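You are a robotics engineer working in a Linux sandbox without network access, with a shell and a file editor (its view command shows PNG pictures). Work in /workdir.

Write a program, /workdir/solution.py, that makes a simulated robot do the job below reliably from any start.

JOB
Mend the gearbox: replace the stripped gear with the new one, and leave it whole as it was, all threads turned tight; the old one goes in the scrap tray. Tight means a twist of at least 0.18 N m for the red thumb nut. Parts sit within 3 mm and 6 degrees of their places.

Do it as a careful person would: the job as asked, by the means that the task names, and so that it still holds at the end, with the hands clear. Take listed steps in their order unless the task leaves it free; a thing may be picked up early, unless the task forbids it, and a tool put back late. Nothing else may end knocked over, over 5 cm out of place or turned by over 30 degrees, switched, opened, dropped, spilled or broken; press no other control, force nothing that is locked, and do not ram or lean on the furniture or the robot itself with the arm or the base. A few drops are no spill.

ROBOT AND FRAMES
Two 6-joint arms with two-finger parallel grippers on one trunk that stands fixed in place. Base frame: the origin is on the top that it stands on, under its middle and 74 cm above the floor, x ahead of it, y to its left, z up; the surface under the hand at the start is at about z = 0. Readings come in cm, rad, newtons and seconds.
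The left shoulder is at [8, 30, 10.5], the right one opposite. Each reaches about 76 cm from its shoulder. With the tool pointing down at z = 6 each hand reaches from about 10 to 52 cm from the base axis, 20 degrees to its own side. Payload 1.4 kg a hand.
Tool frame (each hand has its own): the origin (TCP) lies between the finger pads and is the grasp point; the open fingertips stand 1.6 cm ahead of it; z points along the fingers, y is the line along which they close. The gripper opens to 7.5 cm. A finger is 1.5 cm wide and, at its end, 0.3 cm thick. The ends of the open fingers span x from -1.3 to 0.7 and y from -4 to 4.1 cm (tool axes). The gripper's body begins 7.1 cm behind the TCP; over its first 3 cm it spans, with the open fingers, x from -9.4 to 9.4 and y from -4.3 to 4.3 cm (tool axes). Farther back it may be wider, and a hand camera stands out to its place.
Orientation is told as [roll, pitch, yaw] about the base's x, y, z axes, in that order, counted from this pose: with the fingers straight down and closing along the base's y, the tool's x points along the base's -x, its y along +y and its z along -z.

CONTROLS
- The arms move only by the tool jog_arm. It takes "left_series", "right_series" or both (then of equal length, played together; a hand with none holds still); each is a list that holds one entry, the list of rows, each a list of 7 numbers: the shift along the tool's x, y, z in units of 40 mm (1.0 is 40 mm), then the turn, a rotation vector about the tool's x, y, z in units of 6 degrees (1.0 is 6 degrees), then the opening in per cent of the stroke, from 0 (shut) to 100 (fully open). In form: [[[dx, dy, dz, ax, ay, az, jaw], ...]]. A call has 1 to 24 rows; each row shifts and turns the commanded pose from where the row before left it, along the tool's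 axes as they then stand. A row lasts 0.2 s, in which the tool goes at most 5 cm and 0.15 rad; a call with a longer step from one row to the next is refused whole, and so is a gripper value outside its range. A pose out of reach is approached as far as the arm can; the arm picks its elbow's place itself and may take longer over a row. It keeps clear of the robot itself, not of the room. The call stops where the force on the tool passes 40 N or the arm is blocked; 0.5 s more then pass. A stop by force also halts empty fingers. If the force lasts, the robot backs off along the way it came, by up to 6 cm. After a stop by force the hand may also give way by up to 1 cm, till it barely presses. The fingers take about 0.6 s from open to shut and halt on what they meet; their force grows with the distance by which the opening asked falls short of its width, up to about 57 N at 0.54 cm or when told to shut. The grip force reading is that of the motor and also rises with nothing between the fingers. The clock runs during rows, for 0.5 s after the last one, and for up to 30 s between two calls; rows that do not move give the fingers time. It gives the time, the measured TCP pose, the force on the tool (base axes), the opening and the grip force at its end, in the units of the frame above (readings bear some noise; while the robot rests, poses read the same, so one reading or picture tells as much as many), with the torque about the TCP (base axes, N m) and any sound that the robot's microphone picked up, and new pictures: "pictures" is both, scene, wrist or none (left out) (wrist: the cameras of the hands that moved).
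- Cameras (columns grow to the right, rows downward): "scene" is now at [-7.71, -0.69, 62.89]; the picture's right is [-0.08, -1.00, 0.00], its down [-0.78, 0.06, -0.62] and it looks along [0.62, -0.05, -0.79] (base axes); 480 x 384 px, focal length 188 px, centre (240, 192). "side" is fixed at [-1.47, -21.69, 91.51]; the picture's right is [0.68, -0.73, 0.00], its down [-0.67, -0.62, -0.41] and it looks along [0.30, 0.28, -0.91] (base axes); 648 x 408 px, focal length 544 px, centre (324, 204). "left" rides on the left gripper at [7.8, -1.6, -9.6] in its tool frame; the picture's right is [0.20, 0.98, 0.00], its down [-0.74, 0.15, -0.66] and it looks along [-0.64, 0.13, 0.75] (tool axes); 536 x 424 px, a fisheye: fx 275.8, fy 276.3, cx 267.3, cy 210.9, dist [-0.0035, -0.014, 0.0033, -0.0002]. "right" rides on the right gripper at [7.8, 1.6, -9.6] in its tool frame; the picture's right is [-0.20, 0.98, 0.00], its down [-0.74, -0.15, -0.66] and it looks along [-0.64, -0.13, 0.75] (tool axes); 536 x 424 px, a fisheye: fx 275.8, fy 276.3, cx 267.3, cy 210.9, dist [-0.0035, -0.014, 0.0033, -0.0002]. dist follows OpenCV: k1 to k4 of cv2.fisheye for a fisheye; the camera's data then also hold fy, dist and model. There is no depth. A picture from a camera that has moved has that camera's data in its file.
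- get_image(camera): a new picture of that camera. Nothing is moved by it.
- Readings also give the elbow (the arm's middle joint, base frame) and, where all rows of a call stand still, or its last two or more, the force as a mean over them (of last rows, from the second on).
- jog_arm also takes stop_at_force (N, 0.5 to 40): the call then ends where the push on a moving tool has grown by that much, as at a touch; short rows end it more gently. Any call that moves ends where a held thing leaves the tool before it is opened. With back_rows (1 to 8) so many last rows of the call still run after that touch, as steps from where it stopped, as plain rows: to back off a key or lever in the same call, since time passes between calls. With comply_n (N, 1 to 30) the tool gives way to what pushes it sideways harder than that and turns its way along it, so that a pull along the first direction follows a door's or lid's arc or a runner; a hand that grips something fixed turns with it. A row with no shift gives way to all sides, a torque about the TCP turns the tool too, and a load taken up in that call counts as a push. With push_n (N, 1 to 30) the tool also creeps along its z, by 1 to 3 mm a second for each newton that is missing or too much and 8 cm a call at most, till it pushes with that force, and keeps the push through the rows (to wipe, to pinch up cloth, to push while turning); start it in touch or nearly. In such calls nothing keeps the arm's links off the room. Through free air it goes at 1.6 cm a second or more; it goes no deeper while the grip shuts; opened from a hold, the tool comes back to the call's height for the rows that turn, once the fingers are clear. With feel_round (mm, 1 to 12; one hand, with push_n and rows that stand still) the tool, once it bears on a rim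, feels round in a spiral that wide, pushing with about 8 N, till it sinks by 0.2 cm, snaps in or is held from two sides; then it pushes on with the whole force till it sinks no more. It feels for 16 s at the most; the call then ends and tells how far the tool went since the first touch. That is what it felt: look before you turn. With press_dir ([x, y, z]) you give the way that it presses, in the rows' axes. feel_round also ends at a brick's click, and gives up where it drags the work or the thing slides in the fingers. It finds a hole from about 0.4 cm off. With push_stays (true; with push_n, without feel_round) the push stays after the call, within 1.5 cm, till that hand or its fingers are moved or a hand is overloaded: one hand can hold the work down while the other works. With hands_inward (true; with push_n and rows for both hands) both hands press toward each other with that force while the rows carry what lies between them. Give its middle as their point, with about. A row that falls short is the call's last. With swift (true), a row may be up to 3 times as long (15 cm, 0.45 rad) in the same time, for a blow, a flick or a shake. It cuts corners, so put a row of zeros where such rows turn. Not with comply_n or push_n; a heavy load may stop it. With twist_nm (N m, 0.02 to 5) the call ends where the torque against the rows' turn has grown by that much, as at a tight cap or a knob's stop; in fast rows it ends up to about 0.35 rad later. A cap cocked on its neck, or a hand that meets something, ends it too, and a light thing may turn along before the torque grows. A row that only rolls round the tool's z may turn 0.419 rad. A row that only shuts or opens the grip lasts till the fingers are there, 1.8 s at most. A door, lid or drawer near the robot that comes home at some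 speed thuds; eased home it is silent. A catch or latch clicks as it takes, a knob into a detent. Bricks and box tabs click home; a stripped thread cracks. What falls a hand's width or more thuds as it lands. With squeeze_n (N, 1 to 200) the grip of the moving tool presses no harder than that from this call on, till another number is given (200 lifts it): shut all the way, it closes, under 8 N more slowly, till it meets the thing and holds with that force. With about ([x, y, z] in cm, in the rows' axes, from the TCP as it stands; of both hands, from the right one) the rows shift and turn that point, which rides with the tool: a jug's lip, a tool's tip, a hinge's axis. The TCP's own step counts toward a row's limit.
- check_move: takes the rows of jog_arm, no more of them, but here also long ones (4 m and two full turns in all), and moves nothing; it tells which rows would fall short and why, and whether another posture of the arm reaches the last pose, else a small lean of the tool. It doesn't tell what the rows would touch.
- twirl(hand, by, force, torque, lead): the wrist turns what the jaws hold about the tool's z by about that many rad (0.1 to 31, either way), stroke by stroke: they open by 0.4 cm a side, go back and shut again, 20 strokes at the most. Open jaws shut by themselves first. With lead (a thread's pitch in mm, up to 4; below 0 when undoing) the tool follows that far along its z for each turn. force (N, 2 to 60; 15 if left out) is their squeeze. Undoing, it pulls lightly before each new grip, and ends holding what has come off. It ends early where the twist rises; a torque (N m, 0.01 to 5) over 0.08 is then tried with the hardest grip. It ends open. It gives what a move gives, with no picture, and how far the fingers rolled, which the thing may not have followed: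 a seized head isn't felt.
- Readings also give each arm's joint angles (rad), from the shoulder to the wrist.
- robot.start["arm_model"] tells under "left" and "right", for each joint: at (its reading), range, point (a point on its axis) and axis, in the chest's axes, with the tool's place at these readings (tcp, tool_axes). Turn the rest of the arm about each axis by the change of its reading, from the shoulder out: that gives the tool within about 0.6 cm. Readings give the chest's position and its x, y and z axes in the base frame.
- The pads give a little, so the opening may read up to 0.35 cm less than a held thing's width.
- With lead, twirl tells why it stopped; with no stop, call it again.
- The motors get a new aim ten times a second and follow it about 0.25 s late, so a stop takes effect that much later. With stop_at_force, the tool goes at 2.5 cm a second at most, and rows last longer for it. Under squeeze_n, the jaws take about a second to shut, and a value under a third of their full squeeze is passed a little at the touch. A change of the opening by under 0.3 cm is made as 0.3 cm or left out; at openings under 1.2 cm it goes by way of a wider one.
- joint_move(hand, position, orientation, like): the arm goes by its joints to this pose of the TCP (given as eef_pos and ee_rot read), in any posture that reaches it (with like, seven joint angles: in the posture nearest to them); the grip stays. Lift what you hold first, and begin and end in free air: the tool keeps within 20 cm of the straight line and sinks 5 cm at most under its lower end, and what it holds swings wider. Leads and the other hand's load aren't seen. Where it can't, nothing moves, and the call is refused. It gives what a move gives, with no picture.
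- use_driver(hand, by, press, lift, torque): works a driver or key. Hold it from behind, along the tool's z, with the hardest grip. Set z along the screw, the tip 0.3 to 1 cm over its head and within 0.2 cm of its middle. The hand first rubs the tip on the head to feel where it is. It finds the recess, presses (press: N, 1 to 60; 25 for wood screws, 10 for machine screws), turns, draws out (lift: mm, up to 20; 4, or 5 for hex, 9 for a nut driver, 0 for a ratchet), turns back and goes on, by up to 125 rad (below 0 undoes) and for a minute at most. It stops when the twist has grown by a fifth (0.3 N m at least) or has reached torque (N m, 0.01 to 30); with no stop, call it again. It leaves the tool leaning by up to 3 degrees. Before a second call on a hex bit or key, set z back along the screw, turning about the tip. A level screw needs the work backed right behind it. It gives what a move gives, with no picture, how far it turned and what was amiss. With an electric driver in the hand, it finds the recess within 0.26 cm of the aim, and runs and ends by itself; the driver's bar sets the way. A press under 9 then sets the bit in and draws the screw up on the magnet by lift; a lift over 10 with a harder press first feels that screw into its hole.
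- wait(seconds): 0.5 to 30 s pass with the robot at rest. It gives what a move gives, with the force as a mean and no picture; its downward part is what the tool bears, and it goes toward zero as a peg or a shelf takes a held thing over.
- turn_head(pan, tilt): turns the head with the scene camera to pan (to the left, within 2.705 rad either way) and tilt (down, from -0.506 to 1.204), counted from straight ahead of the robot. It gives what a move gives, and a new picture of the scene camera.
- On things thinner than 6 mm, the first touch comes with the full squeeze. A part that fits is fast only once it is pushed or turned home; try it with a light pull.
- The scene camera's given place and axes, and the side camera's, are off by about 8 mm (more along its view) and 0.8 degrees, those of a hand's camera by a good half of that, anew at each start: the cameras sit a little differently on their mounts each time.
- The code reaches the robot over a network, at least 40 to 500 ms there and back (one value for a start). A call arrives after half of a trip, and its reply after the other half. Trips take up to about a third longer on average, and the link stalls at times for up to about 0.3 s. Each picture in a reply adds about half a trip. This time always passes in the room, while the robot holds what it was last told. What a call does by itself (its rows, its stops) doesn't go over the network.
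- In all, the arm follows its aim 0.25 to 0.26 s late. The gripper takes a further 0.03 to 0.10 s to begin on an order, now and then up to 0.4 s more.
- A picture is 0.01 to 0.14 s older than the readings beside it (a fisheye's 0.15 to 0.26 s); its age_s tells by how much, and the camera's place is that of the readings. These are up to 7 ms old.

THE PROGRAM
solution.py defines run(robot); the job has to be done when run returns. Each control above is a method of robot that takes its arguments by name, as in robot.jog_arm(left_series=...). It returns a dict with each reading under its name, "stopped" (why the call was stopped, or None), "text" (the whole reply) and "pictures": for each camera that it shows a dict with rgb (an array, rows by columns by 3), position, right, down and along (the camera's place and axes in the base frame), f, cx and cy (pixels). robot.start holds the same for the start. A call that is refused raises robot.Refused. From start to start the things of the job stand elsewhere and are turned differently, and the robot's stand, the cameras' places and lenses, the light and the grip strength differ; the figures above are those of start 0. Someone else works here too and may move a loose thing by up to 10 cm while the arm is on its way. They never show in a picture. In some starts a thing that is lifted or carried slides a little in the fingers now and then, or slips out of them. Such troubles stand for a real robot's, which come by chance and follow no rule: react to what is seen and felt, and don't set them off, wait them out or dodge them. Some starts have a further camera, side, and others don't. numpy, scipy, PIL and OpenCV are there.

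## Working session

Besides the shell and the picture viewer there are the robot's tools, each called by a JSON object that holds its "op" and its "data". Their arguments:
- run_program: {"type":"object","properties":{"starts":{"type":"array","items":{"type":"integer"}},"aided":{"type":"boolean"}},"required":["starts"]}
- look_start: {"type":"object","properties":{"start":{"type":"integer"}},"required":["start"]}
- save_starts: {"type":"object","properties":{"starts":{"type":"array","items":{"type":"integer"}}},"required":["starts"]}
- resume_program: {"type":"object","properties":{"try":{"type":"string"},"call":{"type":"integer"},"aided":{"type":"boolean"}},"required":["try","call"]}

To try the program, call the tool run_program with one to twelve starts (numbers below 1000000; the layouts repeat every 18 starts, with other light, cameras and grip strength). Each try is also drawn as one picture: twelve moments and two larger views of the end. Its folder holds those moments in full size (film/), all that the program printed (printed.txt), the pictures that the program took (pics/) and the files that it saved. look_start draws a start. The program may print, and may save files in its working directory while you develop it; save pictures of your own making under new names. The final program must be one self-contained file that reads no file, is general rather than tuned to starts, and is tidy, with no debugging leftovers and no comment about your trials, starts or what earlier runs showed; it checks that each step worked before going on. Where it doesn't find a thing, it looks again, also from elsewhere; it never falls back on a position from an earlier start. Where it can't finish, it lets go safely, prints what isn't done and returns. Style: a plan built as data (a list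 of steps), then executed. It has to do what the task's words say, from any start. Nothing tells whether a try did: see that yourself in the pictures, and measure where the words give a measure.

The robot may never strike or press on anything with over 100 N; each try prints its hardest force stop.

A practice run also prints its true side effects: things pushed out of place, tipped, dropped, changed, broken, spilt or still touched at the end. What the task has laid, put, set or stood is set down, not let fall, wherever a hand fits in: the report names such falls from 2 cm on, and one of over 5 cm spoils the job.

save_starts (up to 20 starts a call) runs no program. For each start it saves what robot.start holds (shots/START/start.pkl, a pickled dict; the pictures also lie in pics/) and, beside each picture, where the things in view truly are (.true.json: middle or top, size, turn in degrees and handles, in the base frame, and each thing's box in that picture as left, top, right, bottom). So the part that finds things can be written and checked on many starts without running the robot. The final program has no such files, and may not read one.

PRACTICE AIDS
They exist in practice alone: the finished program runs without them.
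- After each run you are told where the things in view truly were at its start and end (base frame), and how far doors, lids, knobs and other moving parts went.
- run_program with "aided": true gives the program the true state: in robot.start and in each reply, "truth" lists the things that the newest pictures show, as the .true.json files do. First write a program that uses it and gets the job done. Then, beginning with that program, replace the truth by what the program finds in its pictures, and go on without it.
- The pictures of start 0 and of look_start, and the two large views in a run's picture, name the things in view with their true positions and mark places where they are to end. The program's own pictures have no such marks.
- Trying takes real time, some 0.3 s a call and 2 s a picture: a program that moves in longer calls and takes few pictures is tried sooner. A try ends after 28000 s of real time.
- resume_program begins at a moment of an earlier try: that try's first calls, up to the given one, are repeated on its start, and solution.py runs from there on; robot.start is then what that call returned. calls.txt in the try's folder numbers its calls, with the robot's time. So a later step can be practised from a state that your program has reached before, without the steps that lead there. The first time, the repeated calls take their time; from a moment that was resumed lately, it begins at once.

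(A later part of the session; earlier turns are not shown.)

{"op": "run_program", "data": {"starts": [42,43,44,45,46,47,48,49,50,51,52,53], "aided": false}}

```text
start 42: the program ran to its end; ended at 1228 s after 679 calls; force stops 0; side effects: none; picture: runs/025_start42/film.png
truly, at the start (base frame, cm): gearbox case middle [15.8, -5.4, 3.2], turned -116.0 degrees; small gear middle [17.9, -1.1, 3.9], turned -116.0 degrees; large gear middle [14.2, -8.8, 3.9], turned -116.0 degrees; new gear middle [22.9, -28.9, 1.6], turned -81.0 degrees; gearbox cover middle [15.8, -5.4, 6.4], turned -116.0 degrees; red thumb nut middle [19.4, 2.1, 6.4], turned -116.0 degrees; red thumb nut middle [12.1, -13.0, 6.4], turned -116.0 degrees; stripped gear middle [16.4, -4.4, 3.9], turned -108.0 degrees; scrap tray top [28.4, 18.7, 0.4], turned -122.0 degrees; blue spares tray middle [27.0, -34.9, 0.5], turned -89.0 degrees; scrap tray middle [28.4, 18.7, 1.6], turned -122.0 degrees; green plug middle [26.0, 43.2, 0.7], turned 180.0 degrees; blue plug middle [20.7, 43.4, 0.7], turned -180.0 degrees; gearbox leaflet middle [54.1, 4.6, 13.3], turned -105.0 degrees; yellow plug middle [15.5, 43.2, 0.7], turned 180.0 degrees; shirt basket middle [34.0, -63.2, 4.0], turned 180.0 degrees
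truly, at the end (base frame, cm): gearbox case middle [15.7, -5.4, 3.2], turned -116.0 degrees; small gear middle [17.8, -1.1, 3.9], turned -116.0 degrees; large gear middle [14.1, -8.7, 3.9], turned -116.0 degrees; new gear middle [16.2, -4.4, 3.9], turned 6.0 degrees; gearbox cover middle [15.7, -5.5, 6.3], turned -116.0 degrees; red thumb nut middle [19.4, 2.2, 6.4], turned -26.0 degrees; red thumb nut middle [12.1, -13.0, 6.4], turned -19.0 degrees; stripped gear middle [28.5, 18.9, 1.6], turned -117.0 degrees; scrap tray top [28.4, 18.7, 0.4], turned -122.0 degrees; blue spares tray middle [27.0, -34.9, 0.5], turned -89.0 degrees; scrap tray middle [28.4, 18.7, 1.6], turned -122.0 degrees; green plug middle [26.0, 43.2, 0.7], turned 180.0 degrees; blue plug middle [20.7, 43.4, 0.7], turned -180.0 degrees; yellow plug middle [15.5, 43.2, 0.7], turned 180.0 degrees; teal club t-shirt middle [33.1, -64.2, 3.9], its own corners (two of the hem, then the upper outer ends) [[41.2, -64.7, 0.6], [33.6, -66.5, 0.5], [31.5, -54.4, 0.5], [39.2, -71.5, 0.7]], the middle of its top edge [23.9, -58.9, 0.6], 17% lying open; shirt basket middle [34.0, -63.2, 4.0], turned 180.0 degrees
The right nut is tight at 0.39 N m.
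The left nut is tight at 0.39 N m.
The gearbox is mended.

start 43: the program ran to its end; ended at 1215 s after 677 calls; force stops 0; side effects: none; picture: runs/025_start43/film.png
truly, at the start (base frame, cm): gearbox case middle [21.0, -4.6, 3.2], turned -115.0 degrees; small gear middle [23.0, -0.2, 3.9], turned -115.0 degrees; large gear middle [19.5, -7.9, 3.9], turned -115.0 degrees; new gear middle [23.1, -25.5, 1.6], turned -79.0 degrees; gearbox cover middle [21.0, -4.6, 6.4], turned -115.0 degrees; red thumb nut middle [24.6, 3.0, 6.4], turned -115.0 degrees; red thumb nut middle [17.5, -12.2, 6.4], turned -115.0 degrees; stripped gear middle [21.6, -3.6, 3.9], turned -107.0 degrees; scrap tray top [27.4, 19.6, 0.4], turned -101.0 degrees; blue spares tray middle [27.3, -31.3, 0.5], turned -87.0 degrees; scrap tray middle [27.4, 19.6, 1.6], turned -101.0 degrees; green plug middle [26.0, 43.2, 0.7], turned 180.0 degrees; blue plug middle [20.7, 43.4, 0.7], turned -180.0 degrees; gearbox leaflet middle [55.2, 5.3, 13.3], turned -90.0 degrees; yellow plug middle [15.5, 43.2, 0.7], turned 180.0 degrees; shirt basket middle [34.0, -63.2, 4.0], turned 180.0 degrees
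truly, at the end (base frame, cm): gearbox case middle [20.9, -4.6, 3.2], turned -114.0 degrees; small gear middle [22.9, -0.2, 3.9], turned -114.0 degrees; large gear middle [19.4, -7.9, 3.9], turned -114.0 degrees; new gear middle [21.4, -3.5, 3.9], turned -57.0 degrees; gearbox cover middle [20.9, -4.6, 6.3], turned -114.0 degrees; red thumb nut middle [24.4, 3.1, 6.4], turned -134.0 degrees; red thumb nut middle [17.5, -12.2, 6.4], turned -28.0 degrees; stripped gear middle [27.4, 19.3, 1.6], turned -140.0 degrees; scrap tray top [27.4, 19.6, 0.4], turned -101.0 degrees; blue spares tray middle [27.3, -31.3, 0.5], turned -87.0 degrees; scrap tray middle [27.4, 19.6, 1.6], turned -101.0 degrees; green plug middle [26.0, 43.2, 0.7], turned 180.0 degrees; blue plug middle [20.7, 43.4, 0.7], turned -180.0 degrees; yellow plug middle [15.5, 43.2, 0.7], turned 180.0 degrees; shirt basket middle [34.0, -63.2, 4.0], turned 180.0 degrees; teal club t-shirt middle [33.1, -64.2, 3.9], its own corners (two of the hem, then the upper outer ends) [[41.2, -64.7, 0.6], [33.6, -66.5, 0.5], [31.5, -54.4, 0.5], [39.2, -71.5, 0.7]], the middle of its top edge [23.9, -58.9, 0.6], 17% lying open
The right nut is tight at 0.39 N m.
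The left nut is tight at 0.44 N m.
The gearbox is mended.

start 44: the program ran to its end; ended at 1332 s after 749 calls; force stops 0; side effects: none; picture: runs/025_start44/film.png
truly, at the start (base frame, cm): gearbox case middle [33.3, -4.0, 3.2], turned -82.0 degrees; small gear middle [32.7, 0.8, 3.9], turned -82.0 degrees; large gear middle [33.8, -7.6, 3.9], turned -82.0 degrees; new gear middle [23.6, -28.9, 1.6], turned -86.0 degrees; gearbox cover middle [33.3, -4.0, 6.4], turned -82.0 degrees; red thumb nut middle [32.2, 4.3, 6.4], turned -82.0 degrees; red thumb nut middle [34.4, -12.3, 6.4], turned -82.0 degrees; stripped gear middle [33.3, -2.8, 3.9], turned -74.0 degrees; scrap tray top [27.9, 17.8, 0.4], turned -96.0 degrees; blue spares tray middle [27.1, -35.2, 0.5], turned -94.0 degrees; scrap tray middle [27.9, 17.8, 1.6], turned -96.0 degrees; green plug middle [26.0, 43.2, 0.7], turned 180.0 degrees; blue plug middle [20.7, 43.4, 0.7], turned -180.0 degrees; gearbox leaflet middle [53.2, -3.9, 13.3], turned -89.0 degrees; shirt basket middle [34.0, -63.2, 4.0], turned 180.0 degrees; teal club t-shirt middle [33.1, -64.2, 3.9], its own corners (two of the hem, then the upper outer ends) [[41.2, -64.7, 0.6], [33.6, -66.5, 0.5], [31.5, -54.4, 0.5], [39.2, -71.5, 0.7]], the middle of its top edge [23.9, -58.9, 0.6], 17% lying open
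truly, at the end (base frame, cm): gearbox case middle [33.3, -4.0, 3.2], turned -83.0 degrees; small gear middle [32.8, 0.8, 3.9], turned -83.0 degrees; large gear middle [33.8, -7.6, 3.9], turned -83.0 degrees; new gear middle [33.2, -2.8, 3.9], turned -44.0 degrees; gearbox cover middle [33.3, -4.1, 6.3], turned -83.0 degrees; red thumb nut middle [32.3, 4.4, 6.4], turned -38.0 degrees; red thumb nut middle [34.3, -12.3, 6.4], turned -103.0 degrees; stripped gear middle [28.5, 17.6, 1.6], turned -117.0 degrees; scrap tray top [27.9, 17.8, 0.4], turned -96.0 degrees; blue spares tray middle [27.1, -35.2, 0.5], turned -94.0 degrees; scrap tray middle [27.9, 17.8, 1.6], turned -96.0 degrees; green plug middle [26.0, 43.2, 0.7], turned 180.0 degrees; blue plug middle [20.7, 43.4, 0.7], turned -180.0 degrees; yellow plug middle [15.5, 43.2, 0.7], turned 180.0 degrees; teal club t-shirt middle [33.1, -64.2, 3.9], its own corners (two of the hem, then the upper outer ends) [[41.2, -64.7, 0.6], [33.6, -66.5, 0.5], [31.5, -54.4, 0.5], [39.2, -71.5, 0.7]], the middle of its top edge [23.9, -58.9, 0.6], 17% lying open; shirt basket middle [34.0, -63.2, 4.0], turned 180.0 degrees
The right nut is tight at 0.47 N m.
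The left nut is tight at 0.33 N m.
The gearbox is mended.

start 45: the program ran to its end; ended at 1370 s after 719 calls; force stops 0; side effects: none; picture: runs/025_start45/film.png
truly, at the start (base frame, cm): gearbox case middle [19.2, -4.1, 3.2], turned -111.0 degrees; small gear middle [20.9, 0.4, 3.9], turned -111.0 degrees; large gear middle [17.9, -7.6, 3.9], turned -111.0 degrees; new gear middle [25.8, -27.3, 1.6], turned -81.0 degrees; gearbox cover middle [19.2, -4.1, 6.4], turned -111.0 degrees; red thumb nut middle [22.2, 3.8, 6.4], turned -111.0 degrees; red thumb nut middle [16.2, -11.9, 6.4], turned -111.0 degrees; stripped gear middle [19.7, -3.0, 3.9], turned -103.0 degrees; scrap tray top [29.2, 16.9, 0.4], turned -90.0 degrees; blue spares tray middle [29.9, -33.2, 0.5], turned -89.0 degrees; scrap tray middle [29.2, 16.9, 1.6], turned -90.0 degrees; green plug middle [26.0, 43.2, 0.7], turned 180.0 degrees; blue plug middle [20.7, 43.4, 0.7], turned -180.0 degrees; yellow plug middle [15.5, 43.2, 0.7], turned 180.0 degrees; gearbox leaflet middle [57.2, 0.3, 13.3], turned -93.0 degrees; shirt basket middle [34.0, -63.2, 4.0], turned 180.0 degrees
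truly, at the end (base frame, cm): gearbox case middle [19.0, -4.0, 3.2], turned -110.0 degrees; small gear middle [20.7, 0.5, 3.9], turned -110.0 degrees; large gear middle [17.8, -7.5, 3.9], turned -110.0 degrees; new gear middle [19.5, -2.9, 3.9], turned -53.0 degrees; gearbox cover middle [19.1, -4.0, 6.3], turned -111.0 degrees; red thumb nut middle [22.0, 3.8, 6.4], turned 170.0 degrees; red thumb nut middle [16.1, -11.9, 6.4], turned -25.0 degrees; stripped gear middle [29.5, 16.7, 1.6], turned -142.0 degrees; scrap tray top [29.2, 16.9, 0.4], turned -90.0 degrees; blue spares tray middle [29.9, -33.2, 0.5], turned -89.0 degrees; green plug middle [26.0, 43.2, 0.7], turned 180.0 degrees; scrap tray middle [29.2, 16.9, 1.6], turned -90.0 degrees; blue plug middle [20.7, 43.4, 0.7], turned -180.0 degrees; yellow plug middle [15.5, 43.2, 0.7], turned 180.0 degrees; teal club t-shirt middle [33.1, -64.2, 3.9], its own corners (two of the hem, then the upper outer ends) [[41.2, -64.7, 0.6], [33.6, -66.5, 0.5], [31.5, -54.4, 0.5], [39.2, -71.5, 0.7]], the middle of its top edge [23.9, -58.9, 0.6], 17% lying open; shirt basket middle [34.0, -63.2, 4.0], turned 180.0 degrees
The right nut is tight at 0.45 N m.
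The left nut is tight at 0.42 N m.
The gearbox is mended.

start 46: the program ran to its end; ended at 1246 s after 700 calls; force stops 0; side effects: none; picture: runs/025_start46/film.png
truly, at the start (base frame, cm): gearbox case middle [28.5, -3.9, 3.2], turned -108.0 degrees; small gear middle [30.0, 0.6, 3.9], turned -108.0 degrees; large gear middle [27.4, -7.4, 3.9], turned -108.0 degrees; new gear middle [24.5, -29.7, 1.6], turned -78.0 degrees; gearbox cover middle [28.5, -3.9, 6.4], turned -108.0 degrees; red thumb nut middle [31.2, 4.1, 6.4], turned -108.0 degrees; red thumb nut middle [25.9, -11.9, 6.4], turned -108.0 degrees; stripped gear middle [29.0, -2.9, 3.9], turned -100.0 degrees; scrap tray top [23.6, 21.1, 0.4], turned -72.0 degrees; blue spares tray middle [28.9, -35.4, 0.5], turned -86.0 degrees; scrap tray middle [23.6, 21.1, 1.6], turned -72.0 degrees; green plug middle [26.0, 43.2, 0.7], turned 180.0 degrees; blue plug middle [20.7, 43.4, 0.7], turned -180.0 degrees; gearbox leaflet middle [52.1, 4.7, 13.3], turned -95.0 degrees; shirt basket middle [34.0, -63.2, 4.0], turned 180.0 degrees; teal club t-shirt middle [33.1, -64.2, 3.9], its own corners (two of the hem, then the upper outer ends) [[41.2, -64.7, 0.6], [33.6, -66.5, 0.5], [31.5, -54.4, 0.5], [39.2, -71.5, 0.7]], the middle of its top edge [23.9, -58.9, 0.6], 17% lying open
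truly, at the end (base frame, cm): gearbox case middle [28.5, -3.9, 3.2], turned -108.0 degrees; small gear middle [29.9, 0.7, 3.9], turned -109.0 degrees; large gear middle [27.4, -7.4, 3.9], turned -108.0 degrees; new gear middle [28.8, -2.8, 3.9], turned -48.0 degrees; gearbox cover middle [28.6, -3.8, 6.3], turned -108.0 degrees; red thumb nut middle [31.0, 4.1, 6.4], turned -114.0 degrees; red thumb nut middle [25.9, -11.9, 6.4], turned -3.0 degrees; stripped gear middle [23.5, 21.1, 1.6], turned -140.0 degrees; scrap tray top [23.6, 21.1, 0.4], turned -72.0 degrees; blue spares tray middle [28.9, -35.4, 0.5], turned -86.0 degrees; scrap tray middle [23.6, 21.1, 1.6], turned -72.0 degrees; green plug middle [26.0, 43.2, 0.7], turned 180.0 degrees; blue plug middle [20.7, 43.4, 0.7], turned -180.0 degrees; shirt basket middle [34.0, -63.2, 4.0], turned 180.0 degrees; teal club t-shirt middle [33.1, -64.2, 3.9], its own corners (two of the hem, then the upper outer ends) [[41.2, -64.7, 0.6], [33.6, -66.5, 0.5], [31.5, -54.4, 0.5], [39.2, -71.5, 0.7]], the middle of its top edge [23.9, -58.9, 0.6], 17% lying open; gearbox leaflet middle [52.1, 4.7, 13.3], turned -95.0 degrees
The right nut is tight at 0.45 N m.
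The left nut is tight at 0.48 N m.
The gearbox is mended.

start 47: the program ran to its end; ended at 1217 s after 680 calls; force stops 0; side effects: none; picture: runs/025_start47/film.png
truly, at the start (base frame, cm): gearbox case middle [25.2, 3.0, 3.2], turned -96.0 degrees; small gear middle [25.7, 7.8, 3.9], turned -96.0 degrees; large gear middle [24.9, -0.7, 3.9], turned -96.0 degrees; new gear middle [25.1, -21.9, 1.6], turned -92.0 degrees; gearbox cover middle [25.2, 3.0, 6.4], turned -96.0 degrees; red thumb nut middle [26.0, 11.4, 6.4], turned -96.0 degrees; red thumb nut middle [24.4, -5.4, 6.4], turned -96.0 degrees; stripped gear middle [25.5, 4.1, 3.9], turned -87.0 degrees; scrap tray top [23.8, 28.0, 0.4], turned -121.0 degrees; blue spares tray middle [27.9, -28.5, 0.5], turned -101.0 degrees; scrap tray middle [23.8, 28.0, 1.6], turned -121.0 degrees; green plug middle [26.0, 48.2, 0.7], turned 180.0 degrees; gearbox leaflet middle [55.6, -5.6, 13.3], turned -78.0 degrees; blue plug middle [20.7, 48.4, 0.7], turned -180.0 degrees; shirt basket middle [34.0, -58.2, 4.0], turned 180.0 degrees; teal club t-shirt middle [33.1, -59.2, 3.9], its own corners (two of the hem, then the upper outer ends) [[41.2, -59.7, 0.6], [33.6, -61.5, 0.5], [31.5, -49.4, 0.5], [39.2, -66.5, 0.7]], the middle of its top edge [23.9, -53.9, 0.6], 17% lying open
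truly, at the end (base frame, cm): gearbox case middle [25.0, 3.0, 3.2], turned -96.0 degrees; small gear middle [25.6, 7.8, 3.9], turned -96.0 degrees; large gear middle [24.6, -0.6, 3.9], turned -96.0 degrees; new gear middle [25.1, 4.2, 3.9], turned -56.0 degrees; gearbox cover middle [25.1, 3.1, 6.3], turned -96.0 degrees; red thumb nut middle [25.9, 11.4, 6.4], turned -100.0 degrees; red thumb nut middle [24.1, -5.3, 6.4], turned -99.0 degrees; stripped gear middle [23.7, 28.4, 1.6], turned -52.0 degrees; scrap tray top [23.8, 28.0, 0.4], turned -121.0 degrees; scrap tray middle [23.8, 28.0, 1.6], turned -121.0 degrees; blue spares tray middle [27.9, -28.5, 0.5], turned -101.0 degrees; green plug middle [26.0, 48.2, 0.7], turned 180.0 degrees; blue plug middle [20.7, 48.4, 0.7], turned -180.0 degrees; yellow plug middle [15.5, 48.2, 0.7], turned 180.0 degrees; teal club t-shirt middle [33.1, -59.2, 3.9], its own corners (two of the hem, then the upper outer ends) [[41.2, -59.7, 0.6], [33.6, -61.5, 0.5], [31.5, -49.4, 0.5], [39.2, -66.5, 0.7]], the middle of its top edge [23.9, -53.9, 0.6], 17% lying open; shirt basket middle [34.0, -58.2, 4.0], turned 180.0 degrees
Attempt 1 to fit the new gear failed: the new gear is not where it was.
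The right nut is tight at 0.33 N m.
The left nut is tight at 0.49 N m.
The gearbox is mended.

start 48: the program ran to its end; ended at 511 s after 234 calls; force stops 0; side effects: none; picture: runs/025_start48/film.png
truly, at the start (base frame, cm): gearbox case middle [33.3, -1.0, 3.2], turned -74.0 degrees; small gear middle [32.0, 3.6, 3.9], turned -74.0 degrees; large gear middle [34.4, -4.6, 3.9], turned -74.0 degrees; new gear middle [23.5, -23.5, 1.6], turned -72.0 degrees; gearbox cover middle [33.3, -1.0, 6.4], turned -74.0 degrees; red thumb nut middle [31.0, 7.0, 6.4], turned -74.0 degrees; red thumb nut middle [35.7, -9.1, 6.4], turned -74.0 degrees; stripped gear middle [33.1, 0.2, 3.9], turned -65.0 degrees; scrap tray top [31.6, 21.2, 0.4], turned -105.0 degrees; scrap tray middle [31.6, 21.2, 1.6], turned -105.0 degrees; blue spares tray middle [28.5, -28.7, 0.5], turned -80.0 degrees; green plug middle [26.0, 43.2, 0.7], turned 180.0 degrees; gearbox leaflet middle [56.3, -13.7, 13.3], turned -91.0 degrees; blue plug middle [20.7, 43.4, 0.7], turned -180.0 degrees; shirt basket middle [34.0, -63.2, 4.0], turned 180.0 degrees; teal club t-shirt middle [33.1, -64.2, 3.9], its own corners (two of the hem, then the upper outer ends) [[41.2, -64.7, 0.6], [33.6, -66.5, 0.5], [31.5, -54.4, 0.5], [39.2, -71.5, 0.7]], the middle of its top edge [23.9, -58.9, 0.6], 17% lying open
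truly, at the end (base frame, cm): gearbox case middle [33.3, -1.0, 3.2], turned -74.0 degrees; small gear middle [31.9, 3.6, 3.9], turned -74.0 degrees; large gear middle [34.3, -4.5, 3.9], turned -74.0 degrees; new gear middle [23.5, -23.5, 1.6], turned -72.0 degrees; gearbox cover middle [33.3, -1.0, 6.4], turned -74.0 degrees; red thumb nut middle [23.0, 2.3, 0.7], turned -166.0 degrees; red thumb nut middle [32.5, -22.1, 1.1], turned -179.0 degrees; stripped gear middle [33.1, 0.2, 3.9], turned -66.0 degrees; scrap tray top [31.6, 21.2, 0.4], turned -105.0 degrees; blue spares tray middle [28.5, -28.7, 0.5], turned -80.0 degrees; scrap tray middle [31.6, 21.2, 1.6], turned -105.0 degrees; green plug middle [26.0, 43.2, 0.7], turned 180.0 degrees; blue plug middle [20.7, 43.4, 0.7], turned -180.0 degrees; gearbox leaflet middle [56.3, -13.7, 13.3], turned -91.0 degrees; teal club t-shirt middle [33.1, -64.2, 3.9], its own corners (two of the hem, then the upper outer ends) [[41.2, -64.7, 0.6], [33.6, -66.5, 0.5], [31.5, -54.4, 0.5], [39.2, -71.5, 0.7]], the middle of its top edge [23.9, -58.9, 0.6], 17% lying open; shirt basket middle [34.0, -63.2, 4.0], turned 180.0 degrees
Attempt 1 to undo the left nut failed: the left hand was stopped in row 23 (left hand): the held thing left the tool; the commanded pose is now the measured one.
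Attempt 2 to undo the left nut failed: the left hand cannot get to [26.9 25.3  8.1].
Attempt 3 to undo the left nut failed: the left hand cannot get to [26.9 25.3  8.1].
Attempt 4 to undo the left nut failed: the left hand cannot get to [26.9 25.3  8.1].
Attempt 5 to undo the left nut failed: the left hand cannot get to [26.9 25.3  8.1].
Attempt 6 to undo the left nut failed: the left hand cannot get to [26.9 25.3  8.1].
Attempt 7 to undo the left nut failed: the left hand cannot get to [26.9 25.3  8.1].
Attempt 8 to undo the left nut failed: the left hand cannot get to [26.9 25.3  8.1].
Not done: undo the left nut; lift the cover off; find the stripped gear; put the stripped gear in the scrap tray; fit the new gear; fit the cover; screw the right nut on tight; screw the left nut on tight; take the hands clear.

start 49: the program ran to its end; ended at 1416 s after 720 calls; force stops 0; side effects: none; picture: runs/025_start49/film.png
truly, at the start (base frame, cm): gearbox case middle [34.2, -7.0, 3.2], turned -98.0 degrees; small gear middle [35.0, -2.3, 3.9], turned -98.0 degrees; large gear middle [33.7, -10.7, 3.9], turned -98.0 degrees; new gear middle [25.8, -28.1, 1.6], turned -83.0 degrees; gearbox cover middle [34.2, -7.0, 6.4], turned -98.0 degrees; red thumb nut middle [35.5, 1.3, 6.4], turned -98.0 degrees; red thumb nut middle [33.0, -15.4, 6.4], turned -98.0 degrees; stripped gear middle [34.6, -5.9, 3.9], turned -90.0 degrees; scrap tray top [31.1, 18.7, 0.4], turned -59.0 degrees; blue spares tray middle [29.7, -34.2, 0.5], turned -91.0 degrees; scrap tray middle [31.1, 18.7, 1.6], turned -59.0 degrees; green plug middle [26.0, 43.2, 0.7], turned 180.0 degrees; blue plug middle [20.7, 43.4, 0.7], turned -180.0 degrees; gearbox leaflet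 middle [56.4, -8.5, 13.3], turned -92.0 degrees; yellow plug middle [15.5, 43.2, 0.7], turned 180.0 degrees; shirt basket middle [34.0, -63.2, 4.0], turned 180.0 degrees
truly, at the end (base frame, cm): gearbox case middle [34.2, -7.0, 3.2], turned -99.0 degrees; small gear middle [34.9, -2.3, 3.9], turned -99.0 degrees; large gear middle [33.6, -10.6, 3.9], turned -99.0 degrees; new gear middle [34.3, -5.9, 3.9], turned -42.0 degrees; gearbox cover middle [34.1, -7.0, 6.3], turned -99.0 degrees; red thumb nut middle [35.5, 1.3, 6.4], turned -104.0 degrees; red thumb nut middle [32.9, -15.3, 6.4], turned -111.0 degrees; stripped gear middle [31.1, 19.2, 1.6], turned -8.0 degrees; scrap tray top [31.1, 18.7, 0.4], turned -59.0 degrees; blue spares tray middle [29.7, -34.2, 0.5], turned -91.0 degrees; scrap tray middle [31.1, 18.7, 1.6], turned -59.0 degrees; green plug middle [26.0, 43.2, 0.7], turned 180.0 degrees; blue plug middle [20.7, 43.4, 0.7], turned -180.0 degrees; yellow plug middle [15.5, 43.2, 0.7], turned 180.0 degrees; shirt basket middle [34.0, -63.2, 4.0], turned 180.0 degrees; teal club t-shirt middle [33.1, -64.2, 3.9], its own corners (two of the hem, then the upper outer ends) [[41.2, -64.7, 0.6], [33.6, -66.5, 0.5], [31.5, -54.4, 0.5], [39.2, -71.5, 0.7]], the middle of its top edge [23.9, -58.9, 0.6], 17% lying open
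The right nut is tight at 0.44 N m.
Attempt 1 to screw the left nut on tight failed: the left hand was out of reach.
The left nut is tight at 0.38 N m.
The gearbox is mended.

start 50: the program ran to its end; ended at 1334 s after 700 calls; force stops 0; side effects: none; picture: runs/025_start50/film.png
truly, at the start (base frame, cm): gearbox case middle [21.9, -6.7, 3.2], turned -95.0 degrees; small gear middle [22.3, -1.9, 3.9], turned -95.0 degrees; large gear middle [21.6, -10.4, 3.9], turned -95.0 degrees; new gear middle [25.3, -27.5, 1.6], turned -78.0 degrees; gearbox cover middle [21.9, -6.7, 6.4], turned -95.0 degrees; red thumb nut middle [22.6, 1.7, 6.4], turned -95.0 degrees; red thumb nut middle [21.2, -15.1, 6.4], turned -95.0 degrees; stripped gear middle [22.1, -5.6, 3.9], turned -86.0 degrees; scrap tray top [26.9, 19.5, 0.4], turned -78.0 degrees; blue spares tray middle [29.7, -33.2, 0.5], turned -86.0 degrees; scrap tray middle [26.9, 19.5, 1.6], turned -78.0 degrees; green plug middle [26.0, 43.2, 0.7], turned 180.0 degrees; gearbox leaflet middle [54.6, -10.1, 13.3], turned -84.0 degrees; blue plug middle [20.7, 43.4, 0.7], turned -180.0 degrees; shirt basket middle [34.0, -63.2, 4.0], turned 180.0 degrees; teal club t-shirt middle [33.1, -64.2, 3.9], its own corners (two of the hem, then the upper outer ends) [[41.2, -64.7, 0.6], [33.6, -66.5, 0.5], [31.5, -54.4, 0.5], [39.2, -71.5, 0.7]], the middle of its top edge [23.9, -58.9, 0.6], 17% lying open
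truly, at the end (base frame, cm): gearbox case middle [21.8, -6.7, 3.2], turned -95.0 degrees; small gear middle [22.2, -1.9, 3.9], turned -95.0 degrees; large gear middle [21.4, -10.3, 3.9], turned -95.0 degrees; new gear middle [21.8, -5.5, 3.9], turned -55.0 degrees; gearbox cover middle [21.8, -6.6, 6.3], turned -96.0 degrees; red thumb nut middle [22.5, 1.7, 6.4], turned -103.0 degrees; red thumb nut middle [21.0, -15.0, 6.4], turned 142.0 degrees; stripped gear middle [27.1, 19.9, 1.6], turned -12.0 degrees; scrap tray top [26.9, 19.5, 0.4], turned -78.0 degrees; blue spares tray middle [29.7, -33.2, 0.5], turned -86.0 degrees; scrap tray middle [26.9, 19.5, 1.6], turned -78.0 degrees; green plug middle [26.0, 43.2, 0.7], turned 180.0 degrees; blue plug middle [20.7, 43.4, 0.7], turned -180.0 degrees; yellow plug middle [15.5, 43.2, 0.7], turned 180.0 degrees; gearbox leaflet middle [54.6, -10.1, 13.3], turned -84.0 degrees; shirt basket middle [34.0, -63.2, 4.0], turned 180.0 degrees
The right nut is tight at 0.37 N m.
The left nut is tight at 0.45 N m.
The gearbox is mended.

start 51: the program ran to its end; ended at 1419 s after 741 calls; force stops 0; side effects: none; picture: runs/025_start51/film.png
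truly, at the start (base frame, cm): gearbox case middle [27.8, -1.7, 3.2], turned -129.0 degrees; small gear middle [30.8, 2.0, 3.9], turned -129.0 degrees; large gear middle [25.5, -4.6, 3.9], turned -129.0 degrees; new gear middle [23.1, -25.9, 1.6], turned -81.0 degrees; gearbox cover middle [27.8, -1.7, 6.4], turned -129.0 degrees; red thumb nut middle [33.1, 4.8, 6.4], turned -129.0 degrees; red thumb nut middle [22.5, -8.2, 6.4], turned -129.0 degrees; stripped gear middle [28.6, -0.9, 3.9], turned -121.0 degrees; scrap tray top [28.0, 22.3, 0.4], turned -58.0 degrees; blue spares tray middle [27.2, -31.8, 0.5], turned -89.0 degrees; scrap tray middle [28.0, 22.3, 1.6], turned -58.0 degrees; green plug middle [26.0, 43.2, 0.7], turned 180.0 degrees; blue plug middle [20.7, 43.4, 0.7], turned -180.0 degrees; gearbox leaflet middle [57.5, -10.2, 13.3], turned -81.0 degrees; yellow plug middle [15.5, 43.2, 0.7], turned 180.0 degrees; shirt basket middle [34.0, -63.2, 4.0], turned 180.0 degrees
truly, at the end (base frame, cm): gearbox case middle [27.8, -1.6, 3.2], turned -129.0 degrees; small gear middle [30.8, 2.1, 3.9], turned -129.0 degrees; large gear middle [25.4, -4.5, 3.9], turned -129.0 degrees; new gear middle [28.5, -0.7, 3.9], turned -72.0 degrees; gearbox cover middle [27.8, -1.6, 6.3], turned -130.0 degrees; red thumb nut middle [33.1, 4.9, 6.4], turned -91.0 degrees; red thumb nut middle [22.4, -8.1, 6.4], turned -146.0 degrees; stripped gear middle [28.0, 22.7, 1.6], turned -128.0 degrees; scrap tray top [28.0, 22.3, 0.4], turned -58.0 degrees; blue spares tray middle [27.2, -31.8, 0.5], turned -89.0 degrees; scrap tray middle [28.0, 22.3, 1.6], turned -58.0 degrees; green plug middle [26.0, 43.2, 0.7], turned 180.0 degrees; blue plug middle [20.7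, 43.4, 0.7], turned -180.0 degrees; yellow plug middle [15.5, 43.2, 0.7], turned 180.0 degrees; teal club t-shirt middle [33.1, -64.2, 3.9], its own corners (two of the hem, then the upper outer ends) [[41.2, -64.7, 0.6], [33.6, -66.5, 0.5], [31.5, -54.4, 0.5], [39.2, -71.5, 0.7]], the middle of its top edge [23.9, -58.9, 0.6], 17% lying open; shirt basket middle [34.0, -63.2, 4.0], turned 180.0 degrees
The right nut is tight at 0.47 N m.
The left nut is tight at 0.46 N m.
The gearbox is mended.

start 52: the program ran to its end; ended at 1261 s after 692 calls; force stops 0; side effects: none; picture: runs/025_start52/film.png
truly, at the start (base frame, cm): gearbox case middle [12.4, -7.7, 3.2], turned -94.0 degrees; small gear middle [12.7, -2.9, 3.9], turned -94.0 degrees; large gear middle [12.2, -11.4, 3.9], turned -94.0 degrees; new gear middle [24.6, -28.1, 1.6], turned -78.0 degrees; gearbox cover middle [12.4, -7.7, 6.4], turned -94.0 degrees; red thumb nut middle [13.0, 0.7, 6.4], turned -94.0 degrees; red thumb nut middle [11.9, -16.1, 6.4], turned -94.0 degrees; stripped gear middle [12.6, -6.5, 3.9], turned -85.0 degrees; scrap tray top [25.8, 17.1, 0.4], turned -101.0 degrees; blue spares tray middle [29.1, -33.8, 0.5], turned -86.0 degrees; scrap tray middle [25.8, 17.1, 1.6], turned -101.0 degrees; green plug middle [26.0, 43.2, 0.7], turned 180.0 degrees; blue plug middle [20.7, 43.4, 0.7], turned -180.0 degrees; gearbox leaflet middle [55.5, 7.1, 13.3], turned -107.0 degrees; shirt basket middle [34.0, -63.2, 4.0], turned 180.0 degrees; teal club t-shirt middle [33.1, -64.2, 3.9], its own corners (two of the hem, then the upper outer ends) [[41.2, -64.7, 0.6], [33.6, -66.5, 0.5], [31.5, -54.4, 0.5], [39.2, -71.5, 0.7]], the middle of its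 top edge [23.9, -58.9, 0.6], 17% lying open
truly, at the end (base frame, cm): gearbox case middle [12.4, -7.7, 3.2], turned -94.0 degrees; small gear middle [12.8, -3.0, 3.9], turned -94.0 degrees; large gear middle [12.2, -11.4, 3.9], turned -94.0 degrees; new gear middle [12.5, -6.6, 3.9], turned 62.0 degrees; gearbox cover middle [12.5, -7.8, 6.3], turned -94.0 degrees; red thumb nut middle [13.0, 0.6, 6.4], turned -12.0 degrees; red thumb nut middle [11.9, -16.1, 6.4], turned 70.0 degrees; stripped gear middle [26.0, 17.4, 1.6], turned -62.0 degrees; scrap tray top [25.8, 17.1, 0.4], turned -101.0 degrees; blue spares tray middle [29.1, -33.8, 0.5], turned -86.0 degrees; scrap tray middle [25.8, 17.1, 1.6], turned -101.0 degrees; green plug middle [26.0, 43.2, 0.7], turned 180.0 degrees; blue plug middle [20.7, 43.4, 0.7], turned -180.0 degrees; teal club t-shirt middle [33.1, -64.2, 3.9], its own corners (two of the hem, then the upper outer ends) [[41.2, -64.7, 0.6], [33.6, -66.5, 0.5], [31.5, -54.4, 0.5], [39.2, -71.5, 0.7]], the middle of its top edge [23.9, -58.9, 0.6], 17% lying open; shirt basket middle [34.0, -63.2, 4.0], turned 180.0 degrees; gearbox leaflet middle [55.5, 7.1, 13.3], turned -107.0 degrees
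The right nut is tight at 0.48 N m.
The left nut is tight at 0.44 N m.
The gearbox is mended.

start 53: the program ran to its end; ended at 1341 s after 688 calls; force stops 0; side effects: none; picture: runs/025_start53/film.png
truly, at the start (base frame, cm): gearbox case middle [20.3, -3.0, 3.2], turned -32.0 degrees; small gear middle [16.3, -0.4, 3.9], turned -32.0 degrees; large gear middle [23.5, -4.9, 3.9], turned -32.0 degrees; new gear middle [26.7, -23.3, 1.6], turned -84.0 degrees; gearbox cover middle [20.3, -3.0, 6.4], turned -32.0 degrees; red thumb nut middle [13.2, 1.5, 6.4], turned -32.0 degrees; red thumb nut middle [27.4, -7.4, 6.4], turned -32.0 degrees; stripped gear middle [19.4, -2.2, 3.9], turned -24.0 degrees; scrap tray top [28.9, 19.1, 0.4], turned -95.0 degrees; blue spares tray middle [30.4, -29.4, 0.5], turned -92.0 degrees; scrap tray middle [28.9, 19.1, 1.6], turned -95.0 degrees; green plug middle [26.0, 43.2, 0.7], turned 180.0 degrees; blue plug middle [20.7, 43.4, 0.7], turned -180.0 degrees; gearbox leaflet middle [56.3, -0.2, 13.3], turned -92.0 degrees; shirt basket middle [34.0, -63.2, 4.0], turned 180.0 degrees; teal club t-shirt middle [33.1, -64.2, 3.9], its own corners (two of the hem, then the upper outer ends) [[41.2, -64.7, 0.6], [33.6, -66.5, 0.5], [31.5, -54.4, 0.5], [39.2, -71.5, 0.7]], the middle of its top edge [23.9, -58.9, 0.6], 17% lying open
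truly, at the end (base frame, cm): gearbox case middle [20.3, -3.0, 3.2], turned -32.0 degrees; small gear middle [16.2, -0.4, 3.9], turned -33.0 degrees; large gear middle [23.4, -5.0, 3.9], turned -33.0 degrees; new gear middle [19.3, -2.4, 3.9], turned -8.0 degrees; gearbox cover middle [20.3, -3.0, 6.3], turned -33.0 degrees; red thumb nut middle [13.2, 1.5, 6.4], turned 59.0 degrees; red thumb nut middle [27.3, -7.5, 6.4], turned -41.0 degrees; stripped gear middle [29.0, 19.5, 1.6], turned 31.0 degrees; scrap tray top [28.9, 19.1, 0.4], turned -95.0 degrees; blue spares tray middle [30.4, -29.4, 0.5], turned -92.0 degrees; scrap tray middle [28.9, 19.1, 1.6], turned -95.0 degrees; green plug middle [26.0, 43.2, 0.7], turned 180.0 degrees; blue plug middle [20.7, 43.4, 0.7], turned -180.0 degrees; teal club t-shirt middle [33.1, -64.2, 3.9], its own corners (two of the hem, then the upper outer ends) [[41.2, -64.7, 0.6], [33.6, -66.5, 0.5], [31.5, -54.4, 0.5], [39.2, -71.5, 0.7]], the middle of its top edge [23.9, -58.9, 0.6], 17% lying open; shirt basket middle [34.0, -63.2, 4.0], turned 180.0 degrees; gearbox leaflet middle [56.3, -0.2, 13.3], turned -92.0 degrees
The right nut is tight at 0.49 N m.
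The left nut is tight at 0.38 N m.
The gearbox is mended.
```

```bash
cd /workdir
ls runs/025_start48/pics | tail -24; tail -32 runs/025_start48/calls.txt; cat src/dbg.py | head -80; cat src/xc.py
```

```text
028_left.json
028_left.png
035_right.json
035_right.png
039_right.json
039_right.png
044_right.json
044_right.png
048_right.json
048_right.png
053_right.json
053_right.png
060_right.json
060_right.png
065_right.json
065_right.png
161_right.json
161_right.png
172_left.json
172_left.png
177_left.json
177_left.png
268_left.json
268_left.png
203 437.7 s jog_arm
204 438.8 s jog_arm
205 444.3 s jog_arm
206 446.5 s jog_arm
207 447.7 s jog_arm
208 453.3 s jog_arm
209 455.5 s jog_arm
210 456.6 s jog_arm
211 457.6 s jog_arm
212 458.7 s jog_arm
213 464.2 s jog_arm
214 466.4 s jog_arm
215 467.5 s jog_arm
216 472.9 s jog_arm
217 475.2 s jog_arm
218 476.4 s jog_arm
219 476.7 s check_move
220 481.9 s jog_arm
221 482.7 s jog_arm
222 483.8 s jog_arm
223 485.0 s jog_arm
224 485.2 s check_move
225 486.5 s jog_arm
226 487.6 s wait
227 487.7 s get_image
228 491.8 s jog_arm
229 494.9 s jog_arm
230 497.9 s jog_arm
231 500.9 s jog_arm
232 503.9 s jog_arm
233 506.9 s jog_arm
234 511.1 s jog_arm
RESUME=None
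class Log:
    def __init__(s,robot):
        s.old=[]
        if RESUME: s.old=pickle.load(open(f'/workdir/runs/{RESUME[0]}/log.pkl','rb'))[:RESUME[1]+1]
        s.start=s.old[0][2] if s.old else robot.start
        s.r=robot;s.log=[('start',{},s.start)];s.Refused=robot.Refused;s.notes=[];s.states={};s.truth=s.start.get('truth') or []
        global LOG;LOG=s
    def __getattr__(s,n):
        f=getattr(s.r,n)
        def g(**k):
            if len(s.log)<len(s.old):
                m,k0,o=s.old[len(s.log)];assert m==n,('replay differs',len(s.log),m,n)
                for key in k0:
                    if key.endswith('series'): assert np.shape(k0[key])==np.shape(k[key]) and np.allclose(k0[key],k[key],atol=0.02),('replay rows differ',len(s.log))
            else: o=f(**k)
            s.log.append((n,k,o))
            if o.get('pictures') and o.get('truth') is not None: s.truth=o['truth']
            for l in o.get('text','').split('\n'):
                if any(w in l for w in ('sound','heard','microphone')): note('SOUND',l)
            return o
        return g
    def save(s): pickle.dump(s.log,open('log.pkl','wb'));pickle.dump(s.states,open('states.pkl','wb'));open('notes.txt','w').write('\n'.join(s.notes)+'\n')
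LOG=None
def _f(a):
    if isinstance(a,(float,np.floating)): return f'{a:.2f}'
    if isinstance(a,(np.ndarray,list,tuple)): return '['+' '.join(_f(x) for x in a)+']'
    return str(a)
def note(*a):
    t=' '.join(map(_f,a))
    if LOG is None: print(t)
    else: LOG.notes.append(f'[{len(LOG.log)-1}] '+t)
def truths(n): return [t for t in LOG.truth if n in t['name'] and 'centre' in t]
def tr(*names): return [(t['name'][:9],t['centre'],t['yaw'],t['tilt']) for n in names for t in truths(n)]
def v6(T):
    v=to_vector(T);return np.r_[v[:3],np.degrees(v[3:])]
def sheet(ims,cols,path='/workdir/dev/v.png'):
    h=max(i.shape[0] for i in ims);w=max(i.shape[1] for i in ims);rows=(len(ims)+cols-1)//cols;S=np.zeros((h*rows,w*cols,3),np.uint8)
    for k,i in enumerate(ims): S[k//cols*h:k//cols*h+i.shape[0],k%cols*w:k%cols*w+i.shape[1]]=i
    cv2.imwrite(path,S[...,::-1])
def drawfit(pic,f,z=3,box=None):
    edges,pixels,weight,miss,inv=f.dbg;P=pic.pixels(apply(f.pose,edges[:,:3]))
    if box is None: lo=np.maximum(P[inv].min(0)-12,0).astype(int);hi=(P[inv].max(0)+12).astype(int)
    else: lo,hi=np.array(box[:2]),np.array(box[2:])
    im=cv2.resize(pic.rgb[lo[1]:hi[1],lo[0]:hi[0]],None,fx=z,fy=z,interpolation=cv2.INTER_CUBIC)
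    for p,w,r,v in zip(P-lo,weight,miss,inv):
        if v: cv2.circle(im,tuple(int(round(x*16)) for x in (p+.5)*z-.5),16,(0,255,0) if w>0 and abs(r)<0.8 else (0,255,255),-1,cv2.LINE_AA,4)
    return im
def keep(hand,picture):
    if LOG: LOG.log[-1][2]['dbg']=dict(side=hand.side,pose=picture.pose,mount=hand.mount,width=picture.width,tool=hand.tool(),free=np.packbits(picture.free))
def load(run): return pickle.load(open(f'/workdir/runs/{run}/log.pkl','rb'))
def getpic(L,i):
    o=L[i][2];d=o['dbg'];p=Picture(o['pictures'][d['side']]);p.pose=d['pose'];p.width=d['width'];p.tool=d['tool'];p.truth=o.get('truth');p.free=np.unpackbits(d['free'])[:p.free.size].reshape(p.free.shape);return p
TNAME={'gearbox':'gearbox case','scrap tray':'scrap tray','cover':'gearbox cover','right nut':'thumb nut','left nut':'thumb nut','stripped gear':'stripped gear','new gear':'new gear'}
def err(thing,P):
    if LOG is None: return ''
    ts=truths(TNAME[thing.name])
    if not ts: return ''
    t=min(ts,key=lambda t:length(P[:2,3]-t['centre'][:2]))
    return 'e'+_f(np.r_[P[:2,3]-t['centre'][:2],P[2,3]-t['foot_top_z'][0]])+(f" y{np.degrees(wrap(yaw_of(P)-np.radians(t['yaw']),np.pi)):.0f}" if not thing.round else '')+(f" tilt{t['tilt']}" if t['tilt'] else '')
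def lags(hand,path,lead):
    if LOG is None or len(path)<4: return
    LOG.log[-1][2]['lag']=dict(side=hand.side,way=np.where(np.abs(lead)>=LAG*.99,np.sign(lead),0),lag=hand.aim-hand.joints(),load=hand.load and hand.load.name,jaw=hand.jaw,q=hand.goal)
def stash(job,step):
    if LOG is None: return
    idx=len(LOG.log)-1
    st=dict(step=step.words,hands={s:dict({k:v for k,v in vars(h).items() if k not in('link','chain','load')},load=h.load and h.load.name,shift=h.chain.shift.copy()) for s,h in job.hands.items()},
        things={t.name:dict(pose=t.pose,held=t.held,seat=t.seat,fitted=t.fitted) for t in [job.case,job.tray,*job.parts]},working=[h.side for h in job.working],
        room=job.room and dict(flat=job.room.flat,open=job.room.open,points=job.room.chart.points,cell=job.room.chart.cell,landmark=job.room.landmark))
    LOG.states[idx]=pickle.dumps(st)
def restore(job,run,call):
    st=pickle.loads(pickle.load(open(f'/workdir/runs/{run}/states.pkl','rb'))[call])
    for t in [job.case,job.tray,*job.parts]: vars(t).update(st['things'][t.name])
    for s,h in job.hands.items(): vars(h).update(st['hands'][s]);h.load=h.load and job.named(h.load);h.chain.relocate(vars(h).get('shift',0*h.chain.shift))
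    job.working=[job.hands[s] for s in st['working']];r=st['room']
    if r:
        job.room=Room.__new__(Room);job.room.chart=Chart.__new__(Chart);vars(job.room).update(flat=r['flat'],open=r['open'],landmark=r.get('landmark'));vars(job.room.chart).update(points=r['points'],cell=r['cell'])
    return st['step']
# harness: take the cover off and put it on several times, letting it fall once in each step
import random
follow0=Hand.follow;AT=[None];RNG=random.Random();JOB=[]
def follow(self,path,free=True):
    if self.load is not None and self.load.name=='cover' and AT[0] is not None:
        d=[apart(self.pose_at(q),JOB[0].case.pose)-AT[0] for q in [self.goal,*path]]
        ks=[k for k in range(1,len(d)) if d[k]*d[k-1]<0]
        if ks:
            k=ks[0];AT[0]=None;a,b=([self.goal,*path])[k-1:k+1];follow0(self,path[:k-1]+[a+(b-a)*d[k-1]/(d[k-1]-d[k])],free);at=(self.tool()@self.load.held)[:3,3]
            self.grip(self.load.kind.width+.6);self.grip(0);self.link.call('wait',seconds=1.0);self.link.call('get_image',camera=self.side)
            note('DROP',at,tr('gearbox cover'),tr('gearbox case'));self.start_afresh();raise Trouble('dropped by the harness')
    return follow0(self,path,free)
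Hand.follow=follow
def run(robot):
    r=Log(robot);RNG.seed(int(r.start['pictures']['scene']['rgb'].sum()));job=Job(r);JOB.append(job)
    try:
        for step in PLAN[:6]:
            assert not carry_out(job,step)
        for step in [PLAN[6],PLAN[10]]*3:
            AT[0]=RNG.uniform(.7,11)
            t=carry_out(job,step);note('END',t,tr('gearbox cover'),tr('gearbox case'))
            if t: print('Stopped',t);break
        give_up(job)
    finally: r.save()
```

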